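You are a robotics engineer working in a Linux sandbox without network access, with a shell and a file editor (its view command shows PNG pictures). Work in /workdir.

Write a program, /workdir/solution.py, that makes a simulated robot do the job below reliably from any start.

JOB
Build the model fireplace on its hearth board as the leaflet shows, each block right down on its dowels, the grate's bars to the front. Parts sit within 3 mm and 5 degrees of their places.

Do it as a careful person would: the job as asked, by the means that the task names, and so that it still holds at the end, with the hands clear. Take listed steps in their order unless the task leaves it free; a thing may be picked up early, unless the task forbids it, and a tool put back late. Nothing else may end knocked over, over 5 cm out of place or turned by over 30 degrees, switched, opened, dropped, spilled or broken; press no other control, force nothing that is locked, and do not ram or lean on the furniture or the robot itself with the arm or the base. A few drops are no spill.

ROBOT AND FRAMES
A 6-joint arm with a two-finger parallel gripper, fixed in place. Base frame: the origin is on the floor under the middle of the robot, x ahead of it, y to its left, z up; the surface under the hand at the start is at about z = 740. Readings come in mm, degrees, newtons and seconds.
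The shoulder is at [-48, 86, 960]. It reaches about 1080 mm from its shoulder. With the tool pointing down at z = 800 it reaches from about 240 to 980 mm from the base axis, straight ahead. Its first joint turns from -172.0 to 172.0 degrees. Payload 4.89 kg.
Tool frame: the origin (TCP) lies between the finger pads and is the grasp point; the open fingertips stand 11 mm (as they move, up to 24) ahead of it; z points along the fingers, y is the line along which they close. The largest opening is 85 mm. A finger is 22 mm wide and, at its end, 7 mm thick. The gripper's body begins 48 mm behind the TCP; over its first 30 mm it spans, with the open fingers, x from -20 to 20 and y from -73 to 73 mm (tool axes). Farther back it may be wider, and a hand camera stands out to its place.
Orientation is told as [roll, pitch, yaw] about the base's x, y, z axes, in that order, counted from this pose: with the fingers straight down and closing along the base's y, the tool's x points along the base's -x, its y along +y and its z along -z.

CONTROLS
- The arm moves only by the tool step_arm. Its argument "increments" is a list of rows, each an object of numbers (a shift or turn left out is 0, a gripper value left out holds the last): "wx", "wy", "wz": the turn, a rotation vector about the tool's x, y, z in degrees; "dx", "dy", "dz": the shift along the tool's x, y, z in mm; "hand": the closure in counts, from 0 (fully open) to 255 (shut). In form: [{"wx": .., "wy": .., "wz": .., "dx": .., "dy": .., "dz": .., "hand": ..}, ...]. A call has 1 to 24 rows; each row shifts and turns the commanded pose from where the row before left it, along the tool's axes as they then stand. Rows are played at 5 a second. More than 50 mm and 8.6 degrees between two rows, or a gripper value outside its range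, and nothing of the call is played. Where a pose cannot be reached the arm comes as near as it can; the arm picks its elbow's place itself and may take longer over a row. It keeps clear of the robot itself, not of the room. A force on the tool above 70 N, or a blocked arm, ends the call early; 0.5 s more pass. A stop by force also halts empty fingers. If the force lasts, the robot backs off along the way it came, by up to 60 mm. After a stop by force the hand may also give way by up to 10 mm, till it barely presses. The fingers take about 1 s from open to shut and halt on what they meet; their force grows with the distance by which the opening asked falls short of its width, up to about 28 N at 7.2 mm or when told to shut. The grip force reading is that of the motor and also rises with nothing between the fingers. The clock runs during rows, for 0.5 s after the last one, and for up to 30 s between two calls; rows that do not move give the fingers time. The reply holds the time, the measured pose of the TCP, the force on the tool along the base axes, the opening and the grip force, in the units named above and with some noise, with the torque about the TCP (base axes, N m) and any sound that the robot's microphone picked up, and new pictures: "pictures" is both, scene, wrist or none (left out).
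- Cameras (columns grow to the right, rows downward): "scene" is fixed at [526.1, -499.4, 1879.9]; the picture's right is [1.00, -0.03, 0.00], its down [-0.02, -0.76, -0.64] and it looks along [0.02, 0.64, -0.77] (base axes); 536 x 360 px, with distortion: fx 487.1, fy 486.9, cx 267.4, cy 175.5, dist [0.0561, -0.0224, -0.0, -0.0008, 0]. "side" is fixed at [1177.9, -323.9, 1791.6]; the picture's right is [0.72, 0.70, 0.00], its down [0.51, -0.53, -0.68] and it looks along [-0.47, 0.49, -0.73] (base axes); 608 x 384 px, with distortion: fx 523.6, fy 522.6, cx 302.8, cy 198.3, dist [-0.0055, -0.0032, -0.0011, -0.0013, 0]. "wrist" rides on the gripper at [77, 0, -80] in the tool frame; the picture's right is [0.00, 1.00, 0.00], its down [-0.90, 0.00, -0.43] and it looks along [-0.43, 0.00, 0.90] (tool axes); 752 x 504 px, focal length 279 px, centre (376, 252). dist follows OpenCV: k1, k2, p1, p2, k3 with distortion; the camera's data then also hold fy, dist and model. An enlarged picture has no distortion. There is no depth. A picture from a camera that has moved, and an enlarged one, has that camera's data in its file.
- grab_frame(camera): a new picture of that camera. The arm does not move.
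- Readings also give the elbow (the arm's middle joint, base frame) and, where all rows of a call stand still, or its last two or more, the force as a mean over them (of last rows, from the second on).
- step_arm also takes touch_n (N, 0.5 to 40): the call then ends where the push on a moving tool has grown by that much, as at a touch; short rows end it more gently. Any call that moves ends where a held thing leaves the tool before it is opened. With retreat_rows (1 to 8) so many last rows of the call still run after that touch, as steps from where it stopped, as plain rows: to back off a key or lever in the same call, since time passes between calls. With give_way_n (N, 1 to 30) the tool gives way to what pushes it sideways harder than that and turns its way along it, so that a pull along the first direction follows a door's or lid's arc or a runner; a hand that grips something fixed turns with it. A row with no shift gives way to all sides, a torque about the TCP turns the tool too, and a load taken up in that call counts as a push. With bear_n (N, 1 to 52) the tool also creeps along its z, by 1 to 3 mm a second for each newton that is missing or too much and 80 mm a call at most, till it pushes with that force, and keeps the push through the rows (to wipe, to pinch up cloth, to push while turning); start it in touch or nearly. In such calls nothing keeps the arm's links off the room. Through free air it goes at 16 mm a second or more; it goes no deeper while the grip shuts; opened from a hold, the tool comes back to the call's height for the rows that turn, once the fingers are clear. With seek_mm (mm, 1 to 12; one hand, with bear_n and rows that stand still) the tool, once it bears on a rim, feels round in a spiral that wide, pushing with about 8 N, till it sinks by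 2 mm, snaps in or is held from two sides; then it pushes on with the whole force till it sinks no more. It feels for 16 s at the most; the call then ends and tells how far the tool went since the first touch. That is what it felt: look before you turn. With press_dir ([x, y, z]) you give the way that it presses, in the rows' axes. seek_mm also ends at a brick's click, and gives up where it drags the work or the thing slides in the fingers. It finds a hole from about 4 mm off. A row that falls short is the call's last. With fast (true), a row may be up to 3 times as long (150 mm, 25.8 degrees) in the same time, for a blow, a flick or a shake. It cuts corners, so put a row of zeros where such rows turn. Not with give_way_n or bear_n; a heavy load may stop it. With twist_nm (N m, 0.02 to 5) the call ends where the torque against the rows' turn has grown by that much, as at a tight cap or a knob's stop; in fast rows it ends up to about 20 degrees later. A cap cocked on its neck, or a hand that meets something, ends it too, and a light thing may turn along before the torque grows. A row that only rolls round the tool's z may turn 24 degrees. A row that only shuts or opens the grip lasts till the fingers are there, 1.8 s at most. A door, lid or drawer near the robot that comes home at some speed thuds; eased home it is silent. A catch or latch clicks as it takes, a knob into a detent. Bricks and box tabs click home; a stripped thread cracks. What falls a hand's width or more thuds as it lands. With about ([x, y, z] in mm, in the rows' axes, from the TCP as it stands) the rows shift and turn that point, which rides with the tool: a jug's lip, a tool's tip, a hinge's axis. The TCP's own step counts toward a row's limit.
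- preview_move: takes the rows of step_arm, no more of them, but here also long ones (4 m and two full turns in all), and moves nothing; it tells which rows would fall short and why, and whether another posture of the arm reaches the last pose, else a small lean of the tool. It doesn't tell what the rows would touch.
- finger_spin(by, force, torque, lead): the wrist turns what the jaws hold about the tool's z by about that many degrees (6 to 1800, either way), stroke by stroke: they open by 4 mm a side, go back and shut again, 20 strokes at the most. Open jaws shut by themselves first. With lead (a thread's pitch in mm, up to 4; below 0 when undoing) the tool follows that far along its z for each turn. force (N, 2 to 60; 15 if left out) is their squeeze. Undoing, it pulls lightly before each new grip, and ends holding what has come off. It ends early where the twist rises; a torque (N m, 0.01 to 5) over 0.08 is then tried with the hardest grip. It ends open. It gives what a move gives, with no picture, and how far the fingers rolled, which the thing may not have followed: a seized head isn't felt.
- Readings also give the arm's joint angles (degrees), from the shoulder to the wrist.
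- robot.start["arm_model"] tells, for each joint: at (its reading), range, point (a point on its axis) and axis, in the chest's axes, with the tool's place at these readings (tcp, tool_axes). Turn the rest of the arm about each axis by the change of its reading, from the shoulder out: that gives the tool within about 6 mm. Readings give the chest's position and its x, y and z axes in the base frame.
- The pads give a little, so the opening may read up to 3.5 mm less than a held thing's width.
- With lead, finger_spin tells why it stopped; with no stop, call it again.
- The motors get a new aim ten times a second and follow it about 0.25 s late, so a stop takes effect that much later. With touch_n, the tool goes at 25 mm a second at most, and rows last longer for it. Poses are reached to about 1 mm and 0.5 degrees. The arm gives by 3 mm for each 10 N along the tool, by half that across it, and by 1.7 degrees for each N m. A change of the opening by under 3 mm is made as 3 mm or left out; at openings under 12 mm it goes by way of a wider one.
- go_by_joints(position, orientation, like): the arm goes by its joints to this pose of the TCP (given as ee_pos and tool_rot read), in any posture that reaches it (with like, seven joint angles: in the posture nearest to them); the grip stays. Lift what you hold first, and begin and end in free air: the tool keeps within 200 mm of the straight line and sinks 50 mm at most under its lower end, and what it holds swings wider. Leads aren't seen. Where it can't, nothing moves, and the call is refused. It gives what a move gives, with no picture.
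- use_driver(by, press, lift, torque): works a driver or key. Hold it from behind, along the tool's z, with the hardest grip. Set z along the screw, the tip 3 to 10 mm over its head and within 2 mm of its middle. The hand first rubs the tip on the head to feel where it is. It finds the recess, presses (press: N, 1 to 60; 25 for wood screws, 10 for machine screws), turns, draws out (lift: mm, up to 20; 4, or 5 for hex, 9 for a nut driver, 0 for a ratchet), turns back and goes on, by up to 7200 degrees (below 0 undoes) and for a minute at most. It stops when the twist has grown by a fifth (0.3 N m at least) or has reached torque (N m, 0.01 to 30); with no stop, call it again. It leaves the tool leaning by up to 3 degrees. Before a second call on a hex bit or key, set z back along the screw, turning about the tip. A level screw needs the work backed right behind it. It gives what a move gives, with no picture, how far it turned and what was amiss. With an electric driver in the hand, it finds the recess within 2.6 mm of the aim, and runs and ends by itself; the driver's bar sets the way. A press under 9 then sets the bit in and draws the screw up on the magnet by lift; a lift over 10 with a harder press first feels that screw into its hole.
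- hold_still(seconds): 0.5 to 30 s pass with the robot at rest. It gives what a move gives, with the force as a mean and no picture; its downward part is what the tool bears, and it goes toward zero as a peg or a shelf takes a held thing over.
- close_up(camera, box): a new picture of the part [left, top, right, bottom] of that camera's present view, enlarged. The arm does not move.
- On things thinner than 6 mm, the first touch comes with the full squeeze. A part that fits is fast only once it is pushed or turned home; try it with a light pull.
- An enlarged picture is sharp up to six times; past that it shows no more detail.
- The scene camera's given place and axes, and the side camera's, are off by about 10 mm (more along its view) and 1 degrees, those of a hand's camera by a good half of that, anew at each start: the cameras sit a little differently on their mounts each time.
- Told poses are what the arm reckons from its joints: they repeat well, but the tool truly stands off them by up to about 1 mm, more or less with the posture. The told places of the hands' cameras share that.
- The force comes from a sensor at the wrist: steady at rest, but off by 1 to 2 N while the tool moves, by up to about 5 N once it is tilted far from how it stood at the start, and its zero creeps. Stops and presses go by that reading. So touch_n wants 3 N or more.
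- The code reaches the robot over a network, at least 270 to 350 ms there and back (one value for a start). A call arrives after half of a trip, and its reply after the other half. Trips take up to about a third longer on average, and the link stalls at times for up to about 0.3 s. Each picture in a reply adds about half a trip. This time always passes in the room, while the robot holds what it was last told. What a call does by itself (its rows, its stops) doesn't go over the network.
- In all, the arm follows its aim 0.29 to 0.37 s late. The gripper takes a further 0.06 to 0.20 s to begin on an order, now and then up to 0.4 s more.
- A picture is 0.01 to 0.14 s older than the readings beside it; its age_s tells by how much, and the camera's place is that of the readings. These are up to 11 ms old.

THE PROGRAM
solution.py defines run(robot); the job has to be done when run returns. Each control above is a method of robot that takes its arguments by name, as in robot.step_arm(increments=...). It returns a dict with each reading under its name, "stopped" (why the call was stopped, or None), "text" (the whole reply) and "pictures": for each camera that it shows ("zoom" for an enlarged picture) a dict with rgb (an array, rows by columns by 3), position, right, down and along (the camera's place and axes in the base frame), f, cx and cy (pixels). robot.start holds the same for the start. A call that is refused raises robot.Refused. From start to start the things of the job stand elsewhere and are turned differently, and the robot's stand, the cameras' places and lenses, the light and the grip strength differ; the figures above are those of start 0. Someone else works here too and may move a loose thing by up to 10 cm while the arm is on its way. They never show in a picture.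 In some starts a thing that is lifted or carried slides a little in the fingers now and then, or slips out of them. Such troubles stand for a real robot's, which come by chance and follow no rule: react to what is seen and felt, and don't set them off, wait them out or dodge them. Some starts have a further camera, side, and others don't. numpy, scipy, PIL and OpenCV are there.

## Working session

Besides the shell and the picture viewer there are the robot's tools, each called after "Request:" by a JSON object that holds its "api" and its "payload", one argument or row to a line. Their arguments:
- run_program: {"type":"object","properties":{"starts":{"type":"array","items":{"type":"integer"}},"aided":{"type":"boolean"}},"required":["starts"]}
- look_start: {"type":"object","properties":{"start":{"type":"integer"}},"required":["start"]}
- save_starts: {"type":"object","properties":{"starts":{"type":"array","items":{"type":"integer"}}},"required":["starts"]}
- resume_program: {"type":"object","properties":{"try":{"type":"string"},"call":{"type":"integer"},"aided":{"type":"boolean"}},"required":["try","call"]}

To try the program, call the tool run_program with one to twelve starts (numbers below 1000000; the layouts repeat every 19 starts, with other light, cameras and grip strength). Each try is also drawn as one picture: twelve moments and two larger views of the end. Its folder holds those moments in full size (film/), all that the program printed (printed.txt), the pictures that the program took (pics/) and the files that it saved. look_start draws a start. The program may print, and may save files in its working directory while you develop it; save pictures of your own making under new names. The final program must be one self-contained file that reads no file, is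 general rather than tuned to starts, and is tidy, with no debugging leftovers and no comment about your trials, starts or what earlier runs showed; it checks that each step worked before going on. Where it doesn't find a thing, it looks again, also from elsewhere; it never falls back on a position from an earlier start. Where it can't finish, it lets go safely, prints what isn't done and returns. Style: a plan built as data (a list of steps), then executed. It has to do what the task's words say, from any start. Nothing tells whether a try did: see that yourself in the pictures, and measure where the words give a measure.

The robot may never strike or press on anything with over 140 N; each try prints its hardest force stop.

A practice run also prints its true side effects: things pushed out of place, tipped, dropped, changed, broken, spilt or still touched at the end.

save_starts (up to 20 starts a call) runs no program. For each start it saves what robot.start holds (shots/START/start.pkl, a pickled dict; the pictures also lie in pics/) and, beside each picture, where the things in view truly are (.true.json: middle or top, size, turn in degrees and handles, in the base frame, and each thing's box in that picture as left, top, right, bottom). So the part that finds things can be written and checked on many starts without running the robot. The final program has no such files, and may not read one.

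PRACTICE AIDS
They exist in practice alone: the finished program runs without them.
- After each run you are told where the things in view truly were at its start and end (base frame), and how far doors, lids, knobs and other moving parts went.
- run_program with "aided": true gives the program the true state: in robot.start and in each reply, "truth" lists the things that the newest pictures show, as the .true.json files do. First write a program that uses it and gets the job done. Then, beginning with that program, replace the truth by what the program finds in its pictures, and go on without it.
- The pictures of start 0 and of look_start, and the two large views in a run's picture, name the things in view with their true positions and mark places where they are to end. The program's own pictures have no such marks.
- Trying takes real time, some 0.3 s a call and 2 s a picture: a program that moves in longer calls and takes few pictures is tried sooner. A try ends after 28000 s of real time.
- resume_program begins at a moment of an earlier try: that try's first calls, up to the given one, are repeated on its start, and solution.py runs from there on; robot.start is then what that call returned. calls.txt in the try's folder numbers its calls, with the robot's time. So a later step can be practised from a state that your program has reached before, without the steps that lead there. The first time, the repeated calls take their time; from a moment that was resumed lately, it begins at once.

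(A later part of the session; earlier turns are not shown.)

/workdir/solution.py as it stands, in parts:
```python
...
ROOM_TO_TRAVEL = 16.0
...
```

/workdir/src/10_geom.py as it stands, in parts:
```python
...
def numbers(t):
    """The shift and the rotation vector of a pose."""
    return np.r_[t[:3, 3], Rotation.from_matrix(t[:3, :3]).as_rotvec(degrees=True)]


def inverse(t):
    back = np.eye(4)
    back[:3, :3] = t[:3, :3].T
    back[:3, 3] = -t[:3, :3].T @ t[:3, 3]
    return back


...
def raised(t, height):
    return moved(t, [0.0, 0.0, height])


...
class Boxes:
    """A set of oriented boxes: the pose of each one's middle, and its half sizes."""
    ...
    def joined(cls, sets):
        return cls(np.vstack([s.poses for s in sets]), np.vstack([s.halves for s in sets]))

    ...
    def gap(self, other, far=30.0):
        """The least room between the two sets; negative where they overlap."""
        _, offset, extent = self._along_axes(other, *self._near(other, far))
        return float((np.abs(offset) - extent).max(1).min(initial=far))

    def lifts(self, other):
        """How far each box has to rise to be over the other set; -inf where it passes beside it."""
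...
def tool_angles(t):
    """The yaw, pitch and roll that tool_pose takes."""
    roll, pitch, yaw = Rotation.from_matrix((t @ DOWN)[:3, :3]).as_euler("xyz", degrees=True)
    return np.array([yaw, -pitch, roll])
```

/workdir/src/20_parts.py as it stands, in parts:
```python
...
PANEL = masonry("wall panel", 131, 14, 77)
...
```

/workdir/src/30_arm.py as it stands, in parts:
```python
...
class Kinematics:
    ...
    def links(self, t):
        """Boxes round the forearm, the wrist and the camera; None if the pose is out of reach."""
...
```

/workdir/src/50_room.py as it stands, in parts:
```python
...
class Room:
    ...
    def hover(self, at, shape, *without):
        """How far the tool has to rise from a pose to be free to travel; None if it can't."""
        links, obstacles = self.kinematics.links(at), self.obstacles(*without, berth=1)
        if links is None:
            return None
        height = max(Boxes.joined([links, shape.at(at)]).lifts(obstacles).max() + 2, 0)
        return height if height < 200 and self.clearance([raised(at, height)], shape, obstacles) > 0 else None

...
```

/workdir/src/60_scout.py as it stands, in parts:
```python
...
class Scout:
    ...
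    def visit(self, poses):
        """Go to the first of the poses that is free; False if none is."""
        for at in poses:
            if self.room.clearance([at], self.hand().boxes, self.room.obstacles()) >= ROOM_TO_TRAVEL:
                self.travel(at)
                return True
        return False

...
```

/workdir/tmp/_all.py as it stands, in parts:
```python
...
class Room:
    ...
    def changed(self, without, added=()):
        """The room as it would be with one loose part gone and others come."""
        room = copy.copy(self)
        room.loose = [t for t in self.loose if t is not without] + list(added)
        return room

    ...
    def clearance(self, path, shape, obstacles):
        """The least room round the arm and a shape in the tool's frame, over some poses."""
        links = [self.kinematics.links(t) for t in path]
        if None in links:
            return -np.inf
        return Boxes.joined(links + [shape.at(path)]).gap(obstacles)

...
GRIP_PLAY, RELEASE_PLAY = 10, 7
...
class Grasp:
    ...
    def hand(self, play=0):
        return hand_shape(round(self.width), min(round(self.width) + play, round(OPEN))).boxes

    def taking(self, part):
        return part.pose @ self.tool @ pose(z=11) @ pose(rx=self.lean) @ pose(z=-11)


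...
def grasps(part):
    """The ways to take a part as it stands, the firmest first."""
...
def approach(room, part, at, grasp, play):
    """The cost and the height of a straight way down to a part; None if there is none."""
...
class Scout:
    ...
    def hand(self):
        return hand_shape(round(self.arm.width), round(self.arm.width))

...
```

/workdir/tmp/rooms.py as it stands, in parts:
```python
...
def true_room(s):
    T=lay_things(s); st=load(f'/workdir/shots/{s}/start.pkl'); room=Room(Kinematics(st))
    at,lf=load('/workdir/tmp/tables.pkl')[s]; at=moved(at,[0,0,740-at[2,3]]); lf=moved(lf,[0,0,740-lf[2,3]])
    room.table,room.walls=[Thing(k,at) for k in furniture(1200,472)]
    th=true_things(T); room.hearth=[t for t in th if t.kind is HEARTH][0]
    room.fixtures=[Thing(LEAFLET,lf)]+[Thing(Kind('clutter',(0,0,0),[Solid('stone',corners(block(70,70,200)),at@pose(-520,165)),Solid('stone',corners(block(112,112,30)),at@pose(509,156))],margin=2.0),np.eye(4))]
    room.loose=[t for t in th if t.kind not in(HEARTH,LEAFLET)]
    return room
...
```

```bash
cd /workdir && cat src/50_room.py src/70_build.py
```

```text
# ---------------------------------------------------------------- ways through the room

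OVER_LOOSE_PARTS = 125.0


class Room:
    """What is known to stand where, and the ways of the hand through it."""

    def __init__(self, kinematics):
        self.kinematics = kinematics
        self.table = self.walls = self.hearth = None
        self.fixtures, self.loose = [], []

    def changed(self, without, added=()):
        """The room as it would be with one loose part gone and others come."""
        room = copy.copy(self)
        room.loose = [t for t in self.loose if t is not without] + list(added)
        return room

    def things(self, *without):
        known = [self.table, self.walls, self.hearth] + self.fixtures + self.loose
        return [t for t in known if t is not None and t not in without]

    def obstacles(self, *without, berth=0.0):
        return Boxes.joined([t.boxes.grown(t.kind.margin + berth * t.kind.berth)
                             for t in self.things(*without)])

    def inside(self, points):
        """How far points lie within the table's edges."""
        local = apply(inverse(self.table.pose), points)
        return (self.table.kind.body[1, :2] - np.abs(local[..., :2])).min(-1)

    def clearance(self, path, shape, obstacles):
        """The least room round the arm and a shape in the tool's frame, over some poses."""
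        links = [self.kinematics.links(t) for t in path]
        if None in links:
            return -np.inf
        return Boxes.joined(links + [shape.at(path)]).gap(obstacles)

    def hover(self, at, shape, *without):
        """How far the tool has to rise from a pose to be free to travel; None if it can't."""
        links, obstacles = self.kinematics.links(at), self.obstacles(*without, berth=1)
        if links is None:
            return None
        height = max(Boxes.joined([links, shape.at(at)]).lifts(obstacles).max() + 2, 0)
        return height if height < 200 and self.clearance([raised(at, height)], shape, obstacles) > 0 else None

    def detours(self, a, b, floor):
        """Ways from a to b as lists of poses that keep over a height: low and straight ones first."""
        front = -self.table.pose[:3, 1]

        def lifted(t, height, back):
            inward = -unit(t[:3, 3] * [1, 1, 0])
            t = moved(t, front * back + [0, 0, max(height - t[2, 3], 0)])
            shifts = (moved(t, inward * pull) for pull in range(0, 200, 20))
            return next((s for s in shifts if self.kinematics.posture(s)), t)

        if min(a[2, 3], b[2, 3]) > floor or apart(a, b)[0] < 130:
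            yield [b]
        level = max(a[2, 3], b[2, 3], floor)
        options = itertools.product((0, 30, 60, 100, 150, 210, 280), (0, 50, 110, 180))
        for up, back in sorted(options, key=lambda o: o[0] + 1.2 * o[1]):
            yield [lifted(a, level + up, 0), lifted(a, level + up, back),
                   lifted(b, level + up, back), lifted(b, level + up, 0), b]
            if back:
                yield [lifted(a, level + up, back), lifted(b, level + up, back), b]

    def route(self, a, b, shape):
        """A free path from a to b, high enough to pass a part that has been moved unseen."""
        for berth in (1, 0.5):
            obstacles = self.obstacles(berth=berth)
            least = min(0, *(self.clearance([t], shape, obstacles) for t in (a, b))) - 0.5
            for stops in self.detours(a, b, self.table.pose[2, 3] + OVER_LOOSE_PARTS):
                path = []
                for first, last in zip([a] + stops, stops):
                    leg = self.kinematics.sweep(first, last, step=35) if first is not last else []
                    if leg is None or self.clearance([first] + leg, shape, obstacles) < max(least, -15 * berth):
                        break
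                    path += leg
                else:
                    return path
        raise Trouble("there is no free way for the hand")

    def skims(self, ends, shape):
        """Ways by one waypoint, each as low as the shape can pass, as rows for tool_poses."""
        obstacles, share = self.obstacles(berth=1), np.linspace(0, 1, 16)[:, None]
        length = np.linalg.norm(ends[1, :2] - ends[0, :2])
        ahead = unit(ends[1, :2] - ends[0, :2] + 1e-6)
        for along, aside, turned_by in itertools.product((0.1, 0.35, 0.6, 0.8), range(-200, 201, 40), (0, 1)):
            via = np.r_[ends[0, :2] + along * length * ahead + aside * ahead[::-1] * [-1, 1], ends[turned_by, 2:]]
            stops = np.vstack([ends[0] + share * (via - ends[0]), via + share[1:] * (ends[1] - via)])
            lifts = shape.at(tool_poses(stops)).lifts(obstacles).reshape(len(stops), -1).max(1)
            needed = np.pad(stops[:, 2] + lifts + 2, 1, mode="edge")
            needed = np.max([needed[:-2], needed[1:-1], needed[2:]], axis=0)
            stops[:, 2] = np.maximum(needed, ends[:, 2].min() - 40)
            if stops[:, 2].max() < ends[:, 2].max() + 200:
                yield np.vstack([ends[0], stops, ends[1]])
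                stops[len(share):, 2] = np.maximum(stops[len(share):, 2], ends[1, 2])
                yield np.vstack([ends[0], stops, ends[1]])

    def risk(self, stops, load):
        """What harm a part would do by falling, summed along a way."""
        middles = (stops[1:] + stops[:-1]) / 2
        boxes = load.at(tool_poses(middles))
        centres = boxes.poses[:, :3, 3].reshape(len(middles), -1, 3).mean(1)
        harm = 1 + (centres[:, 2] - self.table.pose[2, 3]) / 40 + np.clip(70 - self.inside(centres), 0, 70) / 3
        for things, weight in [(self.loose + self.fixtures, 6), ([self.hearth], 4)]:
            if things:
                below = boxes.grown(12).lifts(Boxes.joined([t.boxes for t in things])) > -np.inf
                harm += weight * below.reshape(len(middles), -1).any(1)
        return harm @ np.linalg.norm(np.diff(stops, axis=0), axis=1)

    def carry(self, a, b, hand, load):
        """A path for a held part that keeps low, and over the bare table where it can."""
        shape, obstacles = Boxes.joined([hand, load, CAMERA_HOUSING]), self.obstacles(berth=0.4)
        for stops in sorted(self.skims(self.kinematics.span(a, b), shape), key=lambda s: self.risk(s, load)):
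            path = self.kinematics.through(stops, step=25)
            if path and self.clearance(path[1:], shape, obstacles) > 0:
                return path
        return self.route(a, b, shape)


# ---------------------------------------------------------------- grasps

GRIP_PLAY, RELEASE_PLAY = 10, 7
PAD = np.array([(x, 0, -z) for x in np.linspace(-10, 10, 9) for z in np.linspace(1, 25, 11)])
TILTS = (0, 10, -10, 20, -20, 32, -32, 45, -45, 55, -55)
MAKESHIFT = 12.0


@dataclass
class Grasp:
    """The tool's pose in a part's frame. If the hand leans as it grips, the part tips into line with it."""

    tool: np.ndarray
    width: float
    cost: float
    lean: float = 0.0

    def hand(self, play=0):
        return hand_shape(round(self.width), min(round(self.width) + play, round(OPEN))).boxes

    def taking(self, part):
        return part.pose @ self.tool @ pose(z=11) @ pose(rx=self.lean) @ pose(z=-11)


@dataclass
class Move:
    """How a part is taken, where it is put down, and how high the hand hovers at each end."""

    part: Thing
    grasp: Grasp
    target: np.ndarray
    lift: float
    drop: float
    cost: float


def pinches(part, axis, turn):
    """The ways to take a part across one of its axes."""
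    kind, at = part.kind, part.pose @ pose(rz=turn)
    width, across = kind.size[axis], at[:3, axis]
    if width > OPEN - 8 or abs(across[2]) > 0.6:
        return
    frame = pose(*part.middle, rz=heading(across) - 90) @ pose(rx=np.degrees(np.arcsin(across[2])))
    half = apply(inverse(frame) @ at, corners(kind.body)).max(0)
    reach = max(int((half[0] - 9) // 8), 0)
    lows = {max(2.2, 2 * half[2] - bite) - half[2] for bite in (26, 18, 12, 8)}
    leans = (0, 6, -6, 11, -11) if half[2] > 3 * half[1] else (0,)
    to_part, to_body = inverse(part.pose) @ frame, inverse(at) @ frame
    for side, tilt in itertools.product((0, 180), TILTS):
        slant = tool_pose((0, 0, 11 * abs(np.sin(np.radians(tilt)))), side, tilt)
        for along, low in itertools.product(8.0 * np.arange(-reach, reach + 1), lows):
            tip = moved(slant, [along, 0, low])
            pad = apply(to_body @ tip, PAD)
            touching = ((pad > kind.body[0]) & (pad < kind.body[1])).all(1)
            if touching.mean() > 0.18:
                lever = abs(apply(tip, PAD[touching])[:, 0].mean())
                end_in_sight = half[0] - along * (-1 if side else 1) < 95
                cost = touching.mean() ** -0.5 + lever / 25 + abs(tilt) / 20 + (tilt / 40) ** 2
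                for lean in leans:
                    yield Grasp(to_part @ tip @ pose(z=-tip_length(width)), width,
                                cost + abs(lean) / 5 + 0.5 * (not end_in_sight), lean)


def by_dowels(part):
    """The ways to take the lintel by its two dowels, where the hand can't get across it."""
    for side, tilt in itertools.product((90, -90), TILTS):
        height = part.kind.size[2] + 0.4 + 11 * abs(np.sin(np.radians(tilt)))
        corner = 11 * np.sign(tilt) * np.cos(np.radians(tilt))
        tip = pose(rz=side) @ tool_pose((corner, 0, height), 0, tilt)
        yield Grasp(tip @ pose(z=-tip_length(33)), 33, MAKESHIFT + abs(tilt) / 20)


def grasps(part):
    """The ways to take a part as it stands, the firmest first."""
    turns = (0, 30, 60) if len(part.kind.turns) > 2 and part.upright else (0,)
    found = [g for turn in turns for axis in range(3) for g in pinches(part, axis, turn)]
    if part.kind is LINTEL and part.upright:
        found += by_dowels(part)
    return sorted(found, key=lambda g: g.cost)


def approach(room, part, at, grasp, play):
    """The cost and the height of a straight way down to a part; None if there is none."""
    hand = grasp.hand(play)
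    if at[2, 2] > -0.5 or room.clearance([at], hand, room.table.boxes) < 2:
        return None
    obstacles = room.obstacles(room.table)
    if room.clearance([at], hand, obstacles) < 1.2:
        return None
    laden = Boxes.joined([hand, part.kind.boxes.at(inverse(grasp.tool))])
    heights = [room.hover(at, laden), room.changed(None, [part]).hover(at, hand)]
    if None in heights:
        return None
    gap = room.clearance([raised(at, h) for h in np.arange(9, max(heights), 15)], hand, obstacles)
    return (5 / min(gap, 14), max(heights)) if gap >= 1.2 else None


def plan_move(room, part, targets, limit=np.inf):
    """The best way to take a part and put it at one of the targets, given with their costs."""
    best, rest = None, room.changed(part)
    for grasp in grasps(part):
        if grasp.cost + 0.7 >= (best.cost if best else limit):
            break
        at = grasp.taking(part)
        fingers = hand_shape(round(grasp.width) + 2, round(grasp.width) + GRIP_PLAY).boxes
        usable = [(extra, t) for extra, t in targets if (t @ grasp.tool)[2, 2] < -0.5]
        if not usable or not room.kinematics.posture(at) or fingers.at(grasp.tool).gap(part.kind.boxes) <= 0:
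            continue
        pick = approach(rest, part, at, grasp, GRIP_PLAY)
        for extra, target in usable if pick else []:
            cost, least = grasp.cost + pick[0] + extra, best.cost if best else limit
            put = cost + 0.35 < least and approach(rest, Thing(part.kind, target), target @ grasp.tool,
                                                   grasp, RELEASE_PLAY)
            if put and cost + put[0] < least:
                best = Move(part, grasp, target, pick[1], put[1], cost + put[0])
    return best


def laid(kind, turn):
    """A part turned onto the face that is nearest to down, with its middle over the origin."""
    up = turn[2, :3]
    face = np.sign(up) * (np.abs(up) == np.abs(up).max())
    at = np.eye(4)
    at[:3, :3] = Rotation.align_vectors([[0, 0, 1]], [turn[:3, :3] @ face])[0].as_matrix() @ turn[:3, :3]
    body = apply(at, corners(kind.body))
    return moved(at, -np.r_[body.mean(0)[:2], min(body[:, 2].min(), apply(at, kind.points)[:, 2].min() + 0.3)])


def turns_to_go(kind, at):
    """How many quarter turns in the fingers it takes to stand a part up."""
    if abs(at[2, 2]) > 0.7:
        return 0 if at[2, 2] > 0 else 2
    return 1 if kind.size[int(abs(at[2, 0]) > 0.7)] <= OPEN - 8 else 2


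def spots(room, part, rests, count=6):
    """Roomy places on the table, well within reach and near the part, for it to lie in given ways."""
    grid = apply(room.table.pose, [(x, y, 0) for x in range(-560, 561, 40) for y in range(-200, 201, 40)])
    reach = np.linalg.norm(grid - room.kinematics.origin, axis=1)
    grid = grid[(reach > 430) & (reach < 850) & (room.inside(grid) > 70)]
    obstacles, found = room.obstacles(part, room.table), []
    for rest in rests:
        for turn in range(0, 360, 45):
            targets = [moved(pose(rz=turn) @ rest, point) for point in grid]
            gaps = np.array([part.kind.boxes.at(t).gap(obstacles, 90) for t in targets])
            costs = np.linalg.norm(grid - part.middle, axis=1) / 250 + 30 / np.maximum(gaps, 1) + abs(wrapped(turn)) / 250
            found += [(costs[k], targets[k]) for k in np.argsort(costs)[:count] if gaps[k] > 20]
    return sorted(found, key=lambda f: f[0])


def plan_next(room, part, places):
    """The move that brings a part to one of its places or, as it lies, a quarter turn nearer upright."""
    if part.upright:
        return plan_move(room, part, places, MAKESHIFT)
    rest = laid(part.kind, part.pose)
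    tipped = [laid(part.kind, rest @ pose(0, 0, 0, *turn)) for turn in np.vstack([np.eye(3), -np.eye(3)]) * 90]
    better = [r for r in [rest] + tipped if turns_to_go(part.kind, r) < max(turns_to_go(part.kind, rest), 1)]
    return plan_move(room, part, spots(room, part, better))


def plan_shift(room, part, places):
    """The move that lays a part somewhere else, as it is, so that its next move can be made."""
    for cost, target in spots(room, part, [laid(part.kind, part.pose)], 3):
        move = plan_move(room, part, [(cost, target)])
        there = Thing(part.kind, target)
        if move and plan_next(room.changed(part, [there]), there, places):
            return move
    return None


# ---------------------------------------------------------------- building

def note(*_):
    pass


class Builder(Scout):
    """Carries out the plan, one part at a time."""

    def __init__(self, robot):
        super().__init__(robot)
        self.done = []

    def targets(self, step):
        place = self.room.hearth.pose @ pose(*step.place)
        return [(0.0, place @ pose(rz=turn)) for turn in step.kind.turns]

    def choose(self, step):
        options = [(plan_move(self.room, part, self.targets(step)), part)
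                   for part in self.room.loose if part.kind is step.kind]
        options = [o for o in options if o[0]]
        if not options:
            raise Trouble(f"the {step.name} can't be taken")
        return min(options, key=lambda o: o[0].grasp.cost)

    def lower(self, target, step, touch=4.0):
        """Go straight to a pose, stopping at a touch. Returns whether there was one."""
        return bool(self.arm.play(self.arm.line(target, step), touch_n=touch))

    def take(self, part, move):
        arm, room, grasp = self.arm, self.room, move.grasp
        arm.set_width(grasp.width + GRIP_PLAY)
        self.travel(raised(part.pose @ grasp.tool, move.lift))
        view = self.look(part.points)
        seen, sure = fit([view], part, room.things(part))
        note("pre", view, seen, sure, numbers(inverse(part.pose) @ seen.pose))
        if sure < 0.45:
            raise Trouble(f"the {part.kind.name} is no longer where it was")
        if len(part.kind.turns) > 2:
            seen.pose = moved(part.pose, seen.middle - part.middle)
        part.pose = seen.pose
        at = part.pose @ grasp.tool
        arm.go(raised(at, move.lift))
        if self.lower(at, 5):
            raise Trouble("the fingers met something")
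        held = inverse(arm.at) @ part.pose
        arm.set_width(0)
        note("grip", None, None, arm.width - grasp.width, numbers(inverse(at) @ arm.at))
        if abs(arm.width - grasp.width) > 4:
            raise Trouble(f"the {part.kind.name} is not in the fingers")
        room.loose.remove(part)
        slip = numbers(held @ grasp.tool)
        held = pose(slip[0], 0, slip[2]) @ inverse(grasp.tool)
        first = Thing(part.kind, arm.at @ held)
        note("gripped", self.look(first.points), first)
        arm.go(raised(at, move.lift), 15)
        return held

    def sight(self, kind, held):
        """The held part and the hearth as one picture shows them."""
        arm, room = self.arm, self.room
        part = Thing(kind, arm.at @ held)
        view = self.look(np.vstack([part.points, room.hearth.points]))
        hearth, sure = fit([view], room.hearth, room.things(room.hearth) + [part], (3, 1.5, 0.8))
        note("hearth", view, hearth, sure, numbers(inverse(room.hearth.pose) @ hearth.pose))
        view = self.look(part.points)
        seen, sure = fit([view], part, room.things(), freedom=(5, 0.5, 5, 0, 5, 0), axes=arm.at[:3, :3])
        note("held", view, part, sure, numbers(inverse(arm.at) @ seen.pose @ inverse(held)))
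        return part, hearth

    def put(self, step, move, held):
        arm, room = self.arm, self.room
        place = inverse(room.hearth.pose) @ move.target
        self.travel(raised(move.target @ inverse(held), move.drop), step.kind.boxes.at(held))
        part, hearth = self.sight(step.kind, held)
        seat = hearth.pose @ place @ inverse(held)
        arm.go(raised(seat, move.drop))
        touched = self.lower(raised(seat, 10), 3)
        note("above", None, None, touched, numbers(inverse(raised(seat, 10)) @ arm.at))
        if not touched:
            touched = self.lower(raised(seat, -4), 1)
        note("seat", None, None, touched, np.r_[numbers(inverse(seat) @ arm.at), arm.reading["force"]])
        arm.set_width(move.grasp.width + RELEASE_PLAY)
        arm.go(raised(arm.at, move.drop), 15)
        part = Thing(step.kind, hearth.pose @ place)
        view = self.look(part.points)
        seen, sure = fit([view], part, room.things(), freedom=(5, 5, 5, 0, 0, 5))
        note("placed", view, seen, sure, numbers(inverse(part.pose) @ seen.pose))
        solids = room.hearth.kind.solids + [Solid(s.finish, s.points, place) for s in step.kind.solids]
        room.hearth = Thing(Kind(HEARTH.name, HEARTH.size, solids), room.hearth.pose)

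    def build(self, step):
        move, part = self.choose(step)
        note(step.name, None, None, move.grasp.cost, np.r_[tool_angles(move.grasp.tool), move.grasp.tool[:3, 3], move.lift, move.drop])
        self.put(step, move, self.take(part, move))
        self.done.append(step)


def run(robot):
    builder = Builder(robot)
    builder.take_stock(builder.settle_in(), [step.kind for step in PLAN])
    for step in PLAN:
        for _ in range(3):
            try:
                builder.build(step)
                break
            except Trouble as trouble:
                note("TROUBLE " + str(trouble))
                arm = builder.arm
                if 3 < arm.width and arm.reading["grip_force"] > 10:
                    return
                arm.go(raised(arm.aim, 60))
                builder.take_stock(builder.scan(), [s.kind for s in PLAN if s not in builder.done])
        else:
            return
```

```bash
cd /workdir && cat tmp/hooks.py tmp/dev.py tmp/rooms.py tmp/t4.py tmp/sum.py; ls tmp runs
```

```text
import pickle, time, traceback, io, sys
_log=open('log.txt','w'); _n=[0]
_View_init=View.__init__
def _vi(self,camera,picture,hand=None):
    _View_init(self,camera,picture,hand); self.picture=picture
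View.__init__=_vi
def note(tag,view=None,thing=None,value=0,vec=()):
    _n[0]+=1
    tr=''
    if thing is not None and _B.truth:
        mid=apply(thing.pose,(thing.kind.points.min(0)+thing.kind.points.max(0))/2)
        c=[t for t in _B.truth if t['name'].endswith(thing.kind.name)]
        if c:
            t=min(c,key=lambda t:np.linalg.norm(t['centre']-mid))
            tr='true-est(tool) %s yaw %.0f tilt %s'%(np.round((t['centre']-mid)@_B.arm.at[:3,:3],1).tolist(),(t['yaw']-heading(thing.pose[:,0])+90)%180-90,t['tilt'])
    print(f'{_n[0]:3d} c{_B.calls if _B else 0} {tag:10s} {float(value):.2f}',np.round(np.array(vec,float),1).tolist(),tr,file=_log,flush=True)
    if view is not None:
        pickle.dump(dict(picture=view.picture,hand=(round(_B.arm.width),_B.arm.at),kind=thing.kind.name,pose=thing.pose,mount=view.camera.mount,zoom=view.camera.zoom,wood=view.camera.wood,hearth=_B.room.hearth.pose,done=[s.name for s in _B.done],truth=_B.truth,
            things=[(t.kind.name,t.pose,t.kind.size) for t in _B.room.things()]),open(f'n{_n[0]:03d}_{tag}.pkl','wb'))
_B=None
_bi=Builder.__init__
class _Count:
    def __init__(s,r): s.r=r
    def __getattr__(s,k):
        v=getattr(s.r,k)
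        if k in('step_arm','close_up','grab_frame','hold_still'):
            def f(**kw):
                _B.calls+=1; out=v(**kw)
                if out.get('truth'): _B.truth=out['truth']
                if out.get('stopped') and 'as much as was asked' not in out['stopped']: print('    stop c%d:'%_B.calls,out['stopped'][:110],file=_log,flush=True)
                return out
            return f
        return v
def _binit(self,robot):
    global _B; _B=self; self.calls=0; self.truth=None; _bi(self,_Count(robot))
Builder.__init__=_binit
_run=run
def run(robot):
    t0=time.time()
    try: _run(robot)
    except Exception: traceback.print_exc(file=_log); _log.flush(); print('EXC',sys.exc_info()[1])
    print('done',len(_B.done),'calls',_B.calls,'t',_B.arm.reading['time_s'],'real',round(time.time()-t0))
import pickle,sys,glob,json,time
_src=''.join(open(f).read() for f in sorted(glob.glob('/workdir/src/[0-9]*.py')))
exec(compile(_src,'/workdir/tmp/_all.py','exec')); open('/workdir/tmp/_all.py','w').write(_src)
np.set_printoptions(precision=2,suppress=True,linewidth=170)
load=lambda f:pickle.load(open(f,'rb'))
KINDS={'hearth board':HEARTH,'log rack':RACK,'brick pier':PIER,'fire grate':GRATE,'chimney breast':BREAST,'brick wall panel':PANEL,'brick lintel':LINTEL,'wide chimney block':WIDE,'slim chimney block':SLIM,'chimney coping':COPING,'chimney pot':POT,'leaflet':LEAFLET}
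def true_things(T):
    out=[]
    for t in T:
        if t['name'] in KINDS:
            p=pose(*t['centre'][:2],740,rz=t['yaw'])
            if t['name']=='chimney breast': p=p@pose(y=6.5)
            out.append(Thing(KINDS[t['name']],p))
    return out
def overlay(rgb,view,thing,others=[],wire=False):
    im=np.ascontiguousarray(rgb[...,::-1]).copy(); S=lambda q:tuple((q*16).astype(int))
    if wire:
        for s in thing.kind.solids:
            cv2.polylines(im,[(cv2.convexHull(view.pixels(apply(thing.pose,s.points)).astype('f4'))*16).astype(int)],True,(255,255,0),1,cv2.LINE_AA,4)
    for o in outlines([view],thing,others,0.8):
        for q,f in zip(view.pixels(apply(thing.pose,o.points)),o.found): cv2.circle(im,S(q),24,(0,255,0) if f else (0,0,255),-1,cv2.LINE_AA,4)
    return im
def sheet(ims,cols,name,w=None):
    if w: ims=[cv2.resize(i,(w,int(w*504/752)),interpolation=cv2.INTER_AREA) for i in ims]
    while len(ims)%cols: ims.append(ims[0]*0)
    cv2.imwrite(name,np.vstack([np.hstack(ims[j:j+cols]) for j in range(0,len(ims),cols)]))
def camof(s):
    m,z,w=load('/workdir/tmp/cams.pkl')[s]; return Camera(m,z,w)
def wire(im,view,thing,k=1,off=(0,0),col=(255,255,0)):
    for s in thing.kind.solids:
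        cv2.polylines(im,[(cv2.convexHull(((view.pixels(apply(thing.pose,s.points))-off+.5)*k-.5).astype('f4'))*16).astype(int)],True,col,1,cv2.LINE_AA,4)
    return im
def crop(p,view,thing,size=500,pad=1.3,draw=True,gamma=0.7):
    px=view.pixels(thing.points); c=(px.min(0)+px.max(0))/2; r=np.ptp(px,axis=0).max()/2*pad; k=size/(2*r); off=c-r
    im=cv2.warpAffine(np.ascontiguousarray(p['rgb'][...,::-1]),np.array([[k,0,(-off[0]+.5)*k-.5],[0,k,(-off[1]+.5)*k-.5]]),(size,size),flags=cv2.INTER_CUBIC)
    im=(255*(im/255)**gamma).astype('u1')
    return wire(im,view,thing,k,off) if draw else im
ALLK={k.name:k for k in [HEARTH,GRATE,RACK,BREAST,PIER,PANEL,LINTEL,WIDE,SLIM,COPING,POT,LEAFLET]}
def noted(f):
    """view, thing, others, picture from a note file"""
    d=load(f); cam=Camera(d['mount'],d['zoom'],d['wood'])
    view=View(cam,d['picture'],Thing(hand_shape(d['hand'][0],d['hand'][0]),d['hand'][1]))
    thing=Thing(ALLK[d['kind']],d['pose']); others=[]
    for n,p,size in d['things']:
        if n=='table': others+= [Thing(k,p) for k in furniture(*size[:2])]
        elif n in ALLK and not (n==d['kind'] and apart(p,d['pose'])[0]<12): others.append(Thing(ALLK[n],p))
    for st in PLAN:
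        if st.name in d['done'] and d.get('merged',True): others.append(Thing(st.kind,d['hearth']@pose(*st.place)))
    return view,thing,others,d
def cropfit(p,view,thing,others,size=500,pad=1.3,gamma=0.7,reach=0.8):
    px=view.pixels(thing.points); c=(px.min(0)+px.max(0))/2; r=np.ptp(px,axis=0).max()/2*pad; k=size/(2*r); off=c-r
    im=crop(p,view,thing,size,pad,False,gamma)
    for o in outlines([view],thing,others,reach):
        q=view.pixels(apply(thing.pose,o.points)); e=np.abs(((q-o.marks)*o.normals).sum(1))
        for a,m,f,ee in zip(q,o.marks,o.found,e):
            good=f and ee<max(1.2,0.6*reach*view.scale(thing.middle))
            cv2.circle(im,tuple((((a-off+.5)*k-.5)*16).astype(int)),28,(0,255,0) if good else (0,255,255) if f else (0,0,255),-1,cv2.LINE_AA,4)
    return im
exec(open('/workdir/tmp/dev.py').read())
sys.path.insert(0,'/workdir/tmp'); from lay import things as lay_things
def true_room(s):
    T=lay_things(s); st=load(f'/workdir/shots/{s}/start.pkl'); room=Room(Kinematics(st))
    at,lf=load('/workdir/tmp/tables.pkl')[s]; at=moved(at,[0,0,740-at[2,3]]); lf=moved(lf,[0,0,740-lf[2,3]])
    room.table,room.walls=[Thing(k,at) for k in furniture(1200,472)]
    th=true_things(T); room.hearth=[t for t in th if t.kind is HEARTH][0]
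    room.fixtures=[Thing(LEAFLET,lf)]+[Thing(Kind('clutter',(0,0,0),[Solid('stone',corners(block(70,70,200)),at@pose(-520,165)),Solid('stone',corners(block(112,112,30)),at@pose(509,156))],margin=2.0),np.eye(4))]
    room.loose=[t for t in th if t.kind not in(HEARTH,LEAFLET)]
    return room
def draw_room(room,paths=(),k=0.6):
    im=np.full((int(600*k),int(1300*k),3),255,np.uint8); back=inverse(room.table.pose)
    P=lambda p:((apply(back,p)[...,:2]*[1,-1]+[650,270])*k).astype(np.int32)
    for t in room.things(room.walls):
        for s in t.kind.solids: cv2.polylines(im,[cv2.convexHull(P(apply(t.pose,s.points)))],True,(0,110,0) if t in room.loose else (120,120,120),1,cv2.LINE_AA)
    a=np.radians(np.arange(-40,100,2)); cv2.polylines(im,[P(np.c_[60+920*np.cos(a),920*np.sin(a),a*0])],False,(200,200,255),1)
    for pts,col in paths: cv2.polylines(im,[P(pts)],False,col,1,cv2.LINE_AA)
    return im
def add_part(room,step,place):
    solids=room.hearth.kind.solids+[Solid(s.finish,s.points,place) for s in step.kind.solids]
    room.hearth=Thing(Kind(HEARTH.name,HEARTH.size,solids),room.hearth.pose)
exec(open('/workdir/tmp/rooms.py').read())
ims=[]
for s in map(int,sys.argv[1:]):
    room=true_room(s); out=[]; t0=time.time(); paths=[]; first=copy.copy(room); first.loose=list(room.loose); tc=0; last=None
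    for k,step in enumerate(PLAN):
        place=room.hearth.pose@pose(*step.place); targets=[(0,place@pose(rz=t)) for t in step.kind.turns]
        for _ in range(2):
            parts=[p for p in room.loose if p.kind is step.kind]
            ms=[m for m in (plan_next(room,p,targets) for p in parts) if m]; direct=bool(ms)
            if not ms: ms=[m for m in (plan_shift(room,p,targets) for p in parts) if m]
            if not ms: out.append(step.name+':NONE'); room.loose.remove(parts[0]); break
            m=min(ms,key=lambda m:m.cost); a=tool_angles(m.grasp.tool)
            if m.grasp.cost>1.7 and not(step.kind is PANEL and m.grasp.cost<3): out.append(f'{step.name}:{m.grasp.cost:.1f} tilt{a[1]:.0f} lean{m.grasp.lean} x{np.hypot(*apply(m.grasp.tool,[0,0,24])[:2]):.0f} {"" if direct else "SHIFT"}')
            A=raised(m.grasp.taking(m.part),m.lift); B=raised(m.target@m.grasp.tool,m.drop)
            if last is not None:
                try: room.route(last,A,m.grasp.hand(10))
                except Trouble: out.append(step.name+' NOROUTE')
            room.loose.remove(m.part); t1=time.time(); last=B
            try:
                P=room.carry(A,B,m.grasp.hand(),step.kind.boxes.at(inverse(m.grasp.tool))); paths.append((np.array([p[:3,3] for p in [A]+P]),tuple(int(v) for v in np.random.randint(0,220,3))))
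                if max(p[2,3] for p in P)>max(A[2,3],B[2,3])+25: out.append(f'{step.name} high {max(p[2,3] for p in P)-740:.0f}')
            except Trouble: out.append(step.name+' NOCARRY')
            tc+=time.time()-t1
            if direct: break
            room.loose.append(Thing(step.kind,m.target))
        room.hearth=Thing(hearth_with(PLAN[:k+1]),room.hearth.pose)
    print(s,round(time.time()-t0),round(tc),out,flush=True)
    cv2.imwrite(f'/workdir/tmp/plan{s}.png',draw_room(first,paths))
import sys,re
for d in sys.argv[1:]:
    print('==',d); line=''
    for l in open(d+'/log.txt'):
        m=re.match(r'\s*(\d+) c(\d+) (.*?) +(-?[\d.]+) (\[.*?\])(.*)',l)
        if not m:
            if 'stop' in l or 'Trouble' in l: line+=' !'+l.strip()[:60]
            continue
        n,c,tag,val,vec,tr=m.groups(); vec=eval(vec); tr=tr.replace('true-est(tool)','').replace('yaw','y').replace('tilt','t').replace(', ',' ')
        if tag=='held': line+=f' held#{n}{tr}'
        elif tag=='above' and float(val): line+=f' ABOVE {vec[2]}'
        elif tag=='seat': line+=f' seat {vec[2]}{"" if float(val) else " NOTOUCH"}'
        elif tag=='hearth' and (max(map(abs,vec))>0.8 or float(val)<0.5): line+=f' HEARTH {val} {vec[:2]}'
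        elif tag=='pre' and float(val)<0.6: line+=f' PRE#{n} {val}'
        elif tag.startswith('TROUBLE'): line+=' '+tag[:50]
        elif tag not in('pre','grip','gripped','hearth','above','placed'): print(line); line=f'c{c} {tag[:12]}'
    print(line)
runs:
002_start1
003_start0
004_start0
005_start0
006_start0
007_start0
007_start1
007_start11
007_start17
007_start3
007_start6
007_start7
007_start9
008_start0
009_start0
009_start2
009_start4
010_start0
010_start10
010_start2
010_start4
010_start5
010_start6
011_start9

tmp:
_all.py
a.png
a.txt
a2.png
b.png
b.txt
ba.py
ba2.py
base.py
cams.pkl
col.py
collect.py
dev.py
exp_wall.py
h1.py
hooks.py
hull0.py
lay.png
lay.py
m0.png
m1.png
m2.png
mos.py
o.png
ov.py
panel1.png
panel10.png
panel11.png
panel12.png
panel2.png
panel3.png
panel4.png
panel5.png
panel6.png
panel7.png
panel8.png
panel9.png
plan0.png
plan1.png
plan10.png
plan11.png
plan17.png
plan2.png
plan3.png
plan4.png
plan5.png
plan6.png
plan7.png
plan9.png
rooms.py
s1.py
s2.py
s3.py
s4.py
s5.py
s6.py
s7.py
sum.py
t1.py
t2.py
t3.py
t4.py
t5.py
t6.py
tables.pkl
v1.py
v2.py
v3.py
vis.py
x5.pkl
```

```bash
cd /workdir && cat > tmp/mk.py <<'E'
import cv2,sys,numpy as np
ims=[cv2.imread(f) for f in sys.argv[2:]]; c=int(sys.argv[1])
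h,w=ims[0].shape[:2]; ims=[cv2.resize(i,(w,h)) for i in ims]
while len(ims)%c: ims.append(ims[0]*0)
cv2.imwrite('/workdir/tmp/o.png',np.vstack([np.hstack(ims[j:j+c]) for j in range(0,len(ims),c)]))
E
python3 tmp/mk.py 2 tmp/plan1.png tmp/plan9.png tmp/plan3.png tmp/plan11.png; ls shots/1/pics
```

```text
000_scene.json
000_scene.png
000_scene.true.json
000_side.json
000_side.png
000_side.true.json
000_wrist.json
000_wrist.png
000_wrist.true.json
```

View /workdir/tmp/o.png

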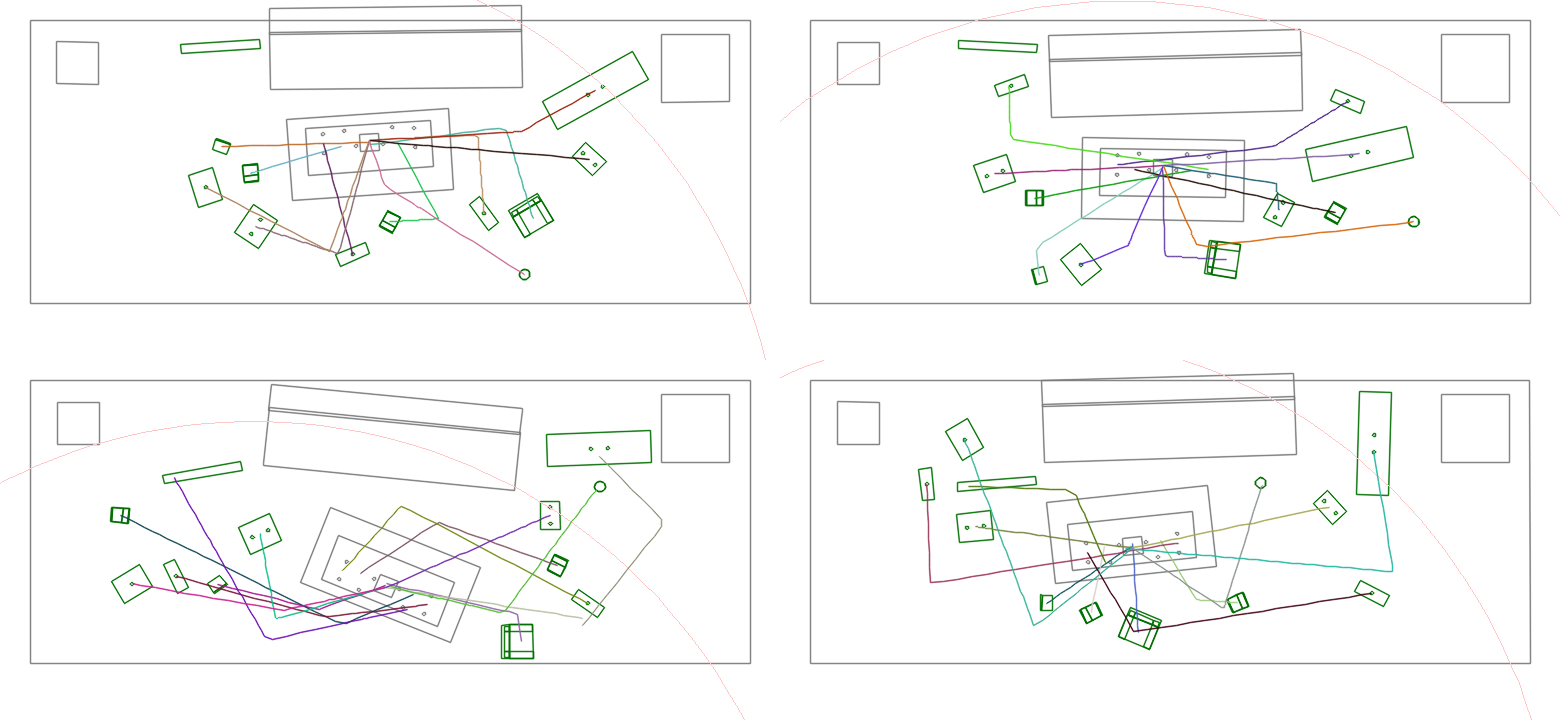

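View /workdir/shots/1/pics/000_scene.png

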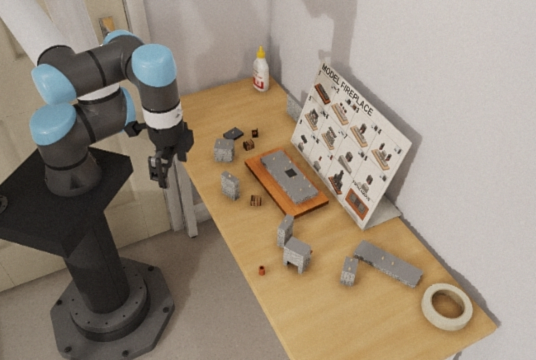

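```bash
cd /workdir && cat > tmp/t7.py <<'E'
exec(open('/workdir/tmp/rooms.py').read())
for s in (1,9):
    room=true_room(s); part=[p for p in room.loose if p.kind is PANEL][0]
    print(s,'panel in table',numbers(inverse(room.table.pose)@part.pose))
    rest=room.changed(part); rows=[]
    for g in grasps(part):
        a=tool_angles(g.tool)
        if abs(a[1])>1 or abs(np.hypot(*g.tool[:2,3]))>3 : continue
        at=g.taking(part); hand=g.hand(GRIP_PLAY); L=room.kinematics.links(at)
        if L is None: print('  unreach',a); continue
        w=room.walls.boxes; lf=room.fixtures[0].boxes
        print('  ',a.round(),g.tool[:3,3].round(),g.lean,'hand-wall',[round(Boxes(hand.poses[i],hand.halves[i]).at(at).gap(w,99)) for i in range(len(hand.poses))],'links',[round(Boxes(L.poses[i],L.halves[i]).gap(w,99)) for i in range(4)],'leaf',round(room.clearance([at],hand,lf)),approach(rest,part,at,g,GRIP_PLAY))
E
python3 tmp/t7.py | grep -v '^$' | awk 'NR<=22 || /^9/ || NR>60' | head -60
```

```text
1 panel in table [-282.27  192.52    0.      0.      0.      3.97]
   [ 0. -0.  0.] [ 0.  0. 75.] 0 hand-wall [42, 69, 37, 69, 18, 68, -6, 12] links [95, 95, -4, 42] leaf 14 None
   [180.  -0.   0.] [ 0.  0. 75.] 0 hand-wall [69, 42, 69, 37, 68, 18, -6, 13] links [95, 95, -4, 31] leaf -17 None
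   [ 0. -0.  0.] [ 0.  0. 83.] 0 hand-wall [42, 69, 37, 69, 18, 68, -6, 12] links [95, 95, -4, 42] leaf 14 None
   [180.  -0.   0.] [ 0.  0. 83.] 0 hand-wall [69, 42, 69, 37, 68, 18, -6, 13] links [95, 95, -4, 31] leaf -19 None
   [ 0. -0.  0.] [ 0.  0. 89.] 0 hand-wall [42, 69, 37, 69, 18, 68, -6, 12] links [95, 95, -4, 42] leaf 15 None
   [180.  -0.   0.] [ 0.  0. 89.] 0 hand-wall [69, 42, 69, 37, 68, 18, -6, 13] links [95, 95, -4, 31] leaf -21 None
   [ 0. -0.  0.] [ 0.  0. 93.] 0 hand-wall [42, 69, 37, 69, 18, 68, -6, 12] links [95, 95, -4, 42] leaf 15 None
   [180.  -0.   0.] [ 0.  0. 93.] 0 hand-wall [69, 42, 69, 37, 68, 18, -6, 13] links [95, 95, -4, 31] leaf -21 None
   [ 0. -0.  0.] [ 0.  0. 75.] 6 hand-wall [42, 68, 34, 66, 11, 61, -18, -19] links [69, 68, -36, 27] leaf 14 None
   [ 0. -0.  0.] [ 0.  0. 75.] -6 hand-wall [41, 67, 38, 69, 21, 71, 0, 22] links [99, 99, 16, 49] leaf 12 None
   [180.  -0.   0.] [ 0.  0. 75.] 6 hand-wall [67, 41, 69, 38, 71, 21, 0, 23] links [99, 99, 16, 39] leaf -22 None
   [180.  -0.   0.] [ 0.  0. 75.] -6 hand-wall [68, 42, 66, 34, 61, 11, -18, -18] links [69, 68, -36, 16] leaf -14 None
   [ 0. -0.  0.] [ 0.  0. 83.] 6 hand-wall [42, 68, 34, 66, 11, 61, -18, -19] links [69, 68, -36, 27] leaf 14 None
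   [ 0. -0.  0.] [ 0.  0. 83.] -6 hand-wall [41, 67, 38, 69, 21, 71, 0, 22] links [99, 99, 16, 49] leaf 12 None
   [180.  -0.   0.] [ 0.  0. 83.] 6 hand-wall [67, 41, 69, 38, 71, 21, 0, 23] links [99, 99, 16, 39] leaf -22 None
   [180.  -0.   0.] [ 0.  0. 83.] -6 hand-wall [68, 42, 66, 34, 61, 11, -18, -18] links [69, 68, -36, 16] leaf -15 None
   [ 0. -0.  0.] [ 0.  0. 89.] 6 hand-wall [42, 68, 34, 66, 11, 61, -18, -19] links [69, 68, -36, 27] leaf 15 None
   [ 0. -0.  0.] [ 0.  0. 89.] -6 hand-wall [41, 67, 38, 69, 21, 71, 0, 22] links [99, 99, 16, 49] leaf 12 None
   [180.  -0.   0.] [ 0.  0. 89.] 6 hand-wall [67, 41, 69, 38, 71, 21, 0, 23] links [99, 99, 16, 39] leaf -22 None
   [180.  -0.   0.] [ 0.  0. 89.] -6 hand-wall [68, 42, 66, 34, 61, 11, -18, -18] links [69, 68, -36, 16] leaf -16 None
   [ 0. -0.  0.] [ 0.  0. 93.] 6 hand-wall [42, 68, 34, 66, 11, 61, -18, -19] links [69, 68, -36, 27] leaf 15 None
9 panel in table [-287.09  192.33    0.      0.      0.     -3.  ]
   [180.  -0.   0.] [ 0.  0. 89.] 6 hand-wall [68, 41, 70, 38, 71, 21, 1, 23] links [98, 99, 20, 48] leaf -16 None
   [180.  -0.   0.] [ 0.  0. 89.] -6 hand-wall [68, 42, 67, 35, 61, 12, -18, -18] links [57, 62, -32, 26] leaf -16 None
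   [ 0. -0.  0.] [ 0.  0. 93.] 6 hand-wall [42, 68, 35, 67, 12, 61, -18, -17] links [57, 62, -32, 18] leaf -6 None
   [ 0. -0.  0.] [ 0.  0. 93.] -6 hand-wall [41, 68, 38, 70, 21, 71, 1, 24] links [98, 99, 20, 41] leaf 20 None
   [180.  -0.   0.] [ 0.  0. 93.] 6 hand-wall [68, 41, 70, 38, 71, 21, 1, 23] links [98, 99, 20, 48] leaf -16 None
   [180.  -0.   0.] [ 0.  0. 93.] -6 hand-wall [68, 42, 67, 35, 61, 12, -18, -18] links [57, 62, -32, 26] leaf -16 None
  unreach [ 0. -0.  0.]
   [ 0. -0.  0.] [ 0.  0. 75.] -11 hand-wall [40, 66, 39, 70, 24, 73, 7, 32] links [99, 99, 38, 47] leaf 20 None
   [180.  -0.   0.] [ 0.  0. 75.] 11 hand-wall [66, 40, 70, 39, 73, 24, 7, 31] links [99, 99, 38, 55] leaf -10 None
  unreach [180.  -0.   0.]
  unreach [ 0. -0.  0.]
   [ 0. -0.  0.] [ 0.  0. 83.] -11 hand-wall [40, 66, 39, 70, 24, 73, 7, 32] links [99, 99, 38, 47] leaf 20 None
   [180.  -0.   0.] [ 0.  0. 83.] 11 hand-wall [66, 40, 70, 39, 73, 24, 7, 31] links [99, 99, 38, 55] leaf -11 None
  unreach [180.  -0.   0.]
  unreach [ 0. -0.  0.]
   [ 0. -0.  0.] [ 0.  0. 89.] -11 hand-wall [40, 66, 39, 70, 24, 73, 7, 32] links [99, 99, 38, 47] leaf 20 None
   [180.  -0.   0.] [ 0.  0. 89.] 11 hand-wall [66, 40, 70, 39, 73, 24, 7, 31] links [99, 99, 38, 55] leaf -12 None
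  unreach [180.  -0.   0.]
  unreach [ 0. -0.  0.]
   [ 0. -0.  0.] [ 0.  0. 93.] -11 hand-wall [40, 66, 39, 70, 24, 73, 7, 32] links [99, 99, 38, 47] leaf 20 None
   [180.  -0.   0.] [ 0.  0. 93.] 11 hand-wall [66, 40, 70, 39, 73, 24, 7, 31] links [99, 99, 38, 55] leaf -13 None
  unreach [180.  -0.   0.]
```

```bash
cd /workdir && python3 - <<'E'
import re
p='src/50_room.py'; s=open(p).read()
a=s.index('    def hover(self'); b=s.index('    def detours')
s=s[:a]+'''    def hover(self, at, shape):
        """How far the tool has to rise from a pose to be free to travel; None if it can't."""
        links = self.kinematics.links(at)
        for berth in (1, 0.5) if links else ():
            obstacles = self.obstacles(berth=berth)
            height = max(Boxes.joined([links, shape.at(at)]).lifts(obstacles).max() + 2, 0) + 15 * (1 - berth)
            if height < 200 and self.clearance([raised(at, height)], shape, obstacles) > 0:
                return height
        return None

'''+s[b:]
open(p,'w').write(s)
p='src/60_scout.py'; s=open(p).read()
s=s.replace("self.room.obstacles()) >= ROOM_TO_TRAVEL","self.room.obstacles(berth=1)) > 0")
open(p,'w').write(s)
E
time python3 tmp/t4.py 1 9
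```

```text
1 13 8 ['wall panel:5.1 tilt-0 lean11 x48 ', 'wall panel high 392']
9 14 8 ['left pier high 206', 'wall panel:5.1 tilt-0 lean11 x48 ']
real	0m27.390s
user	0m25.323s
sys	0m2.223s
```

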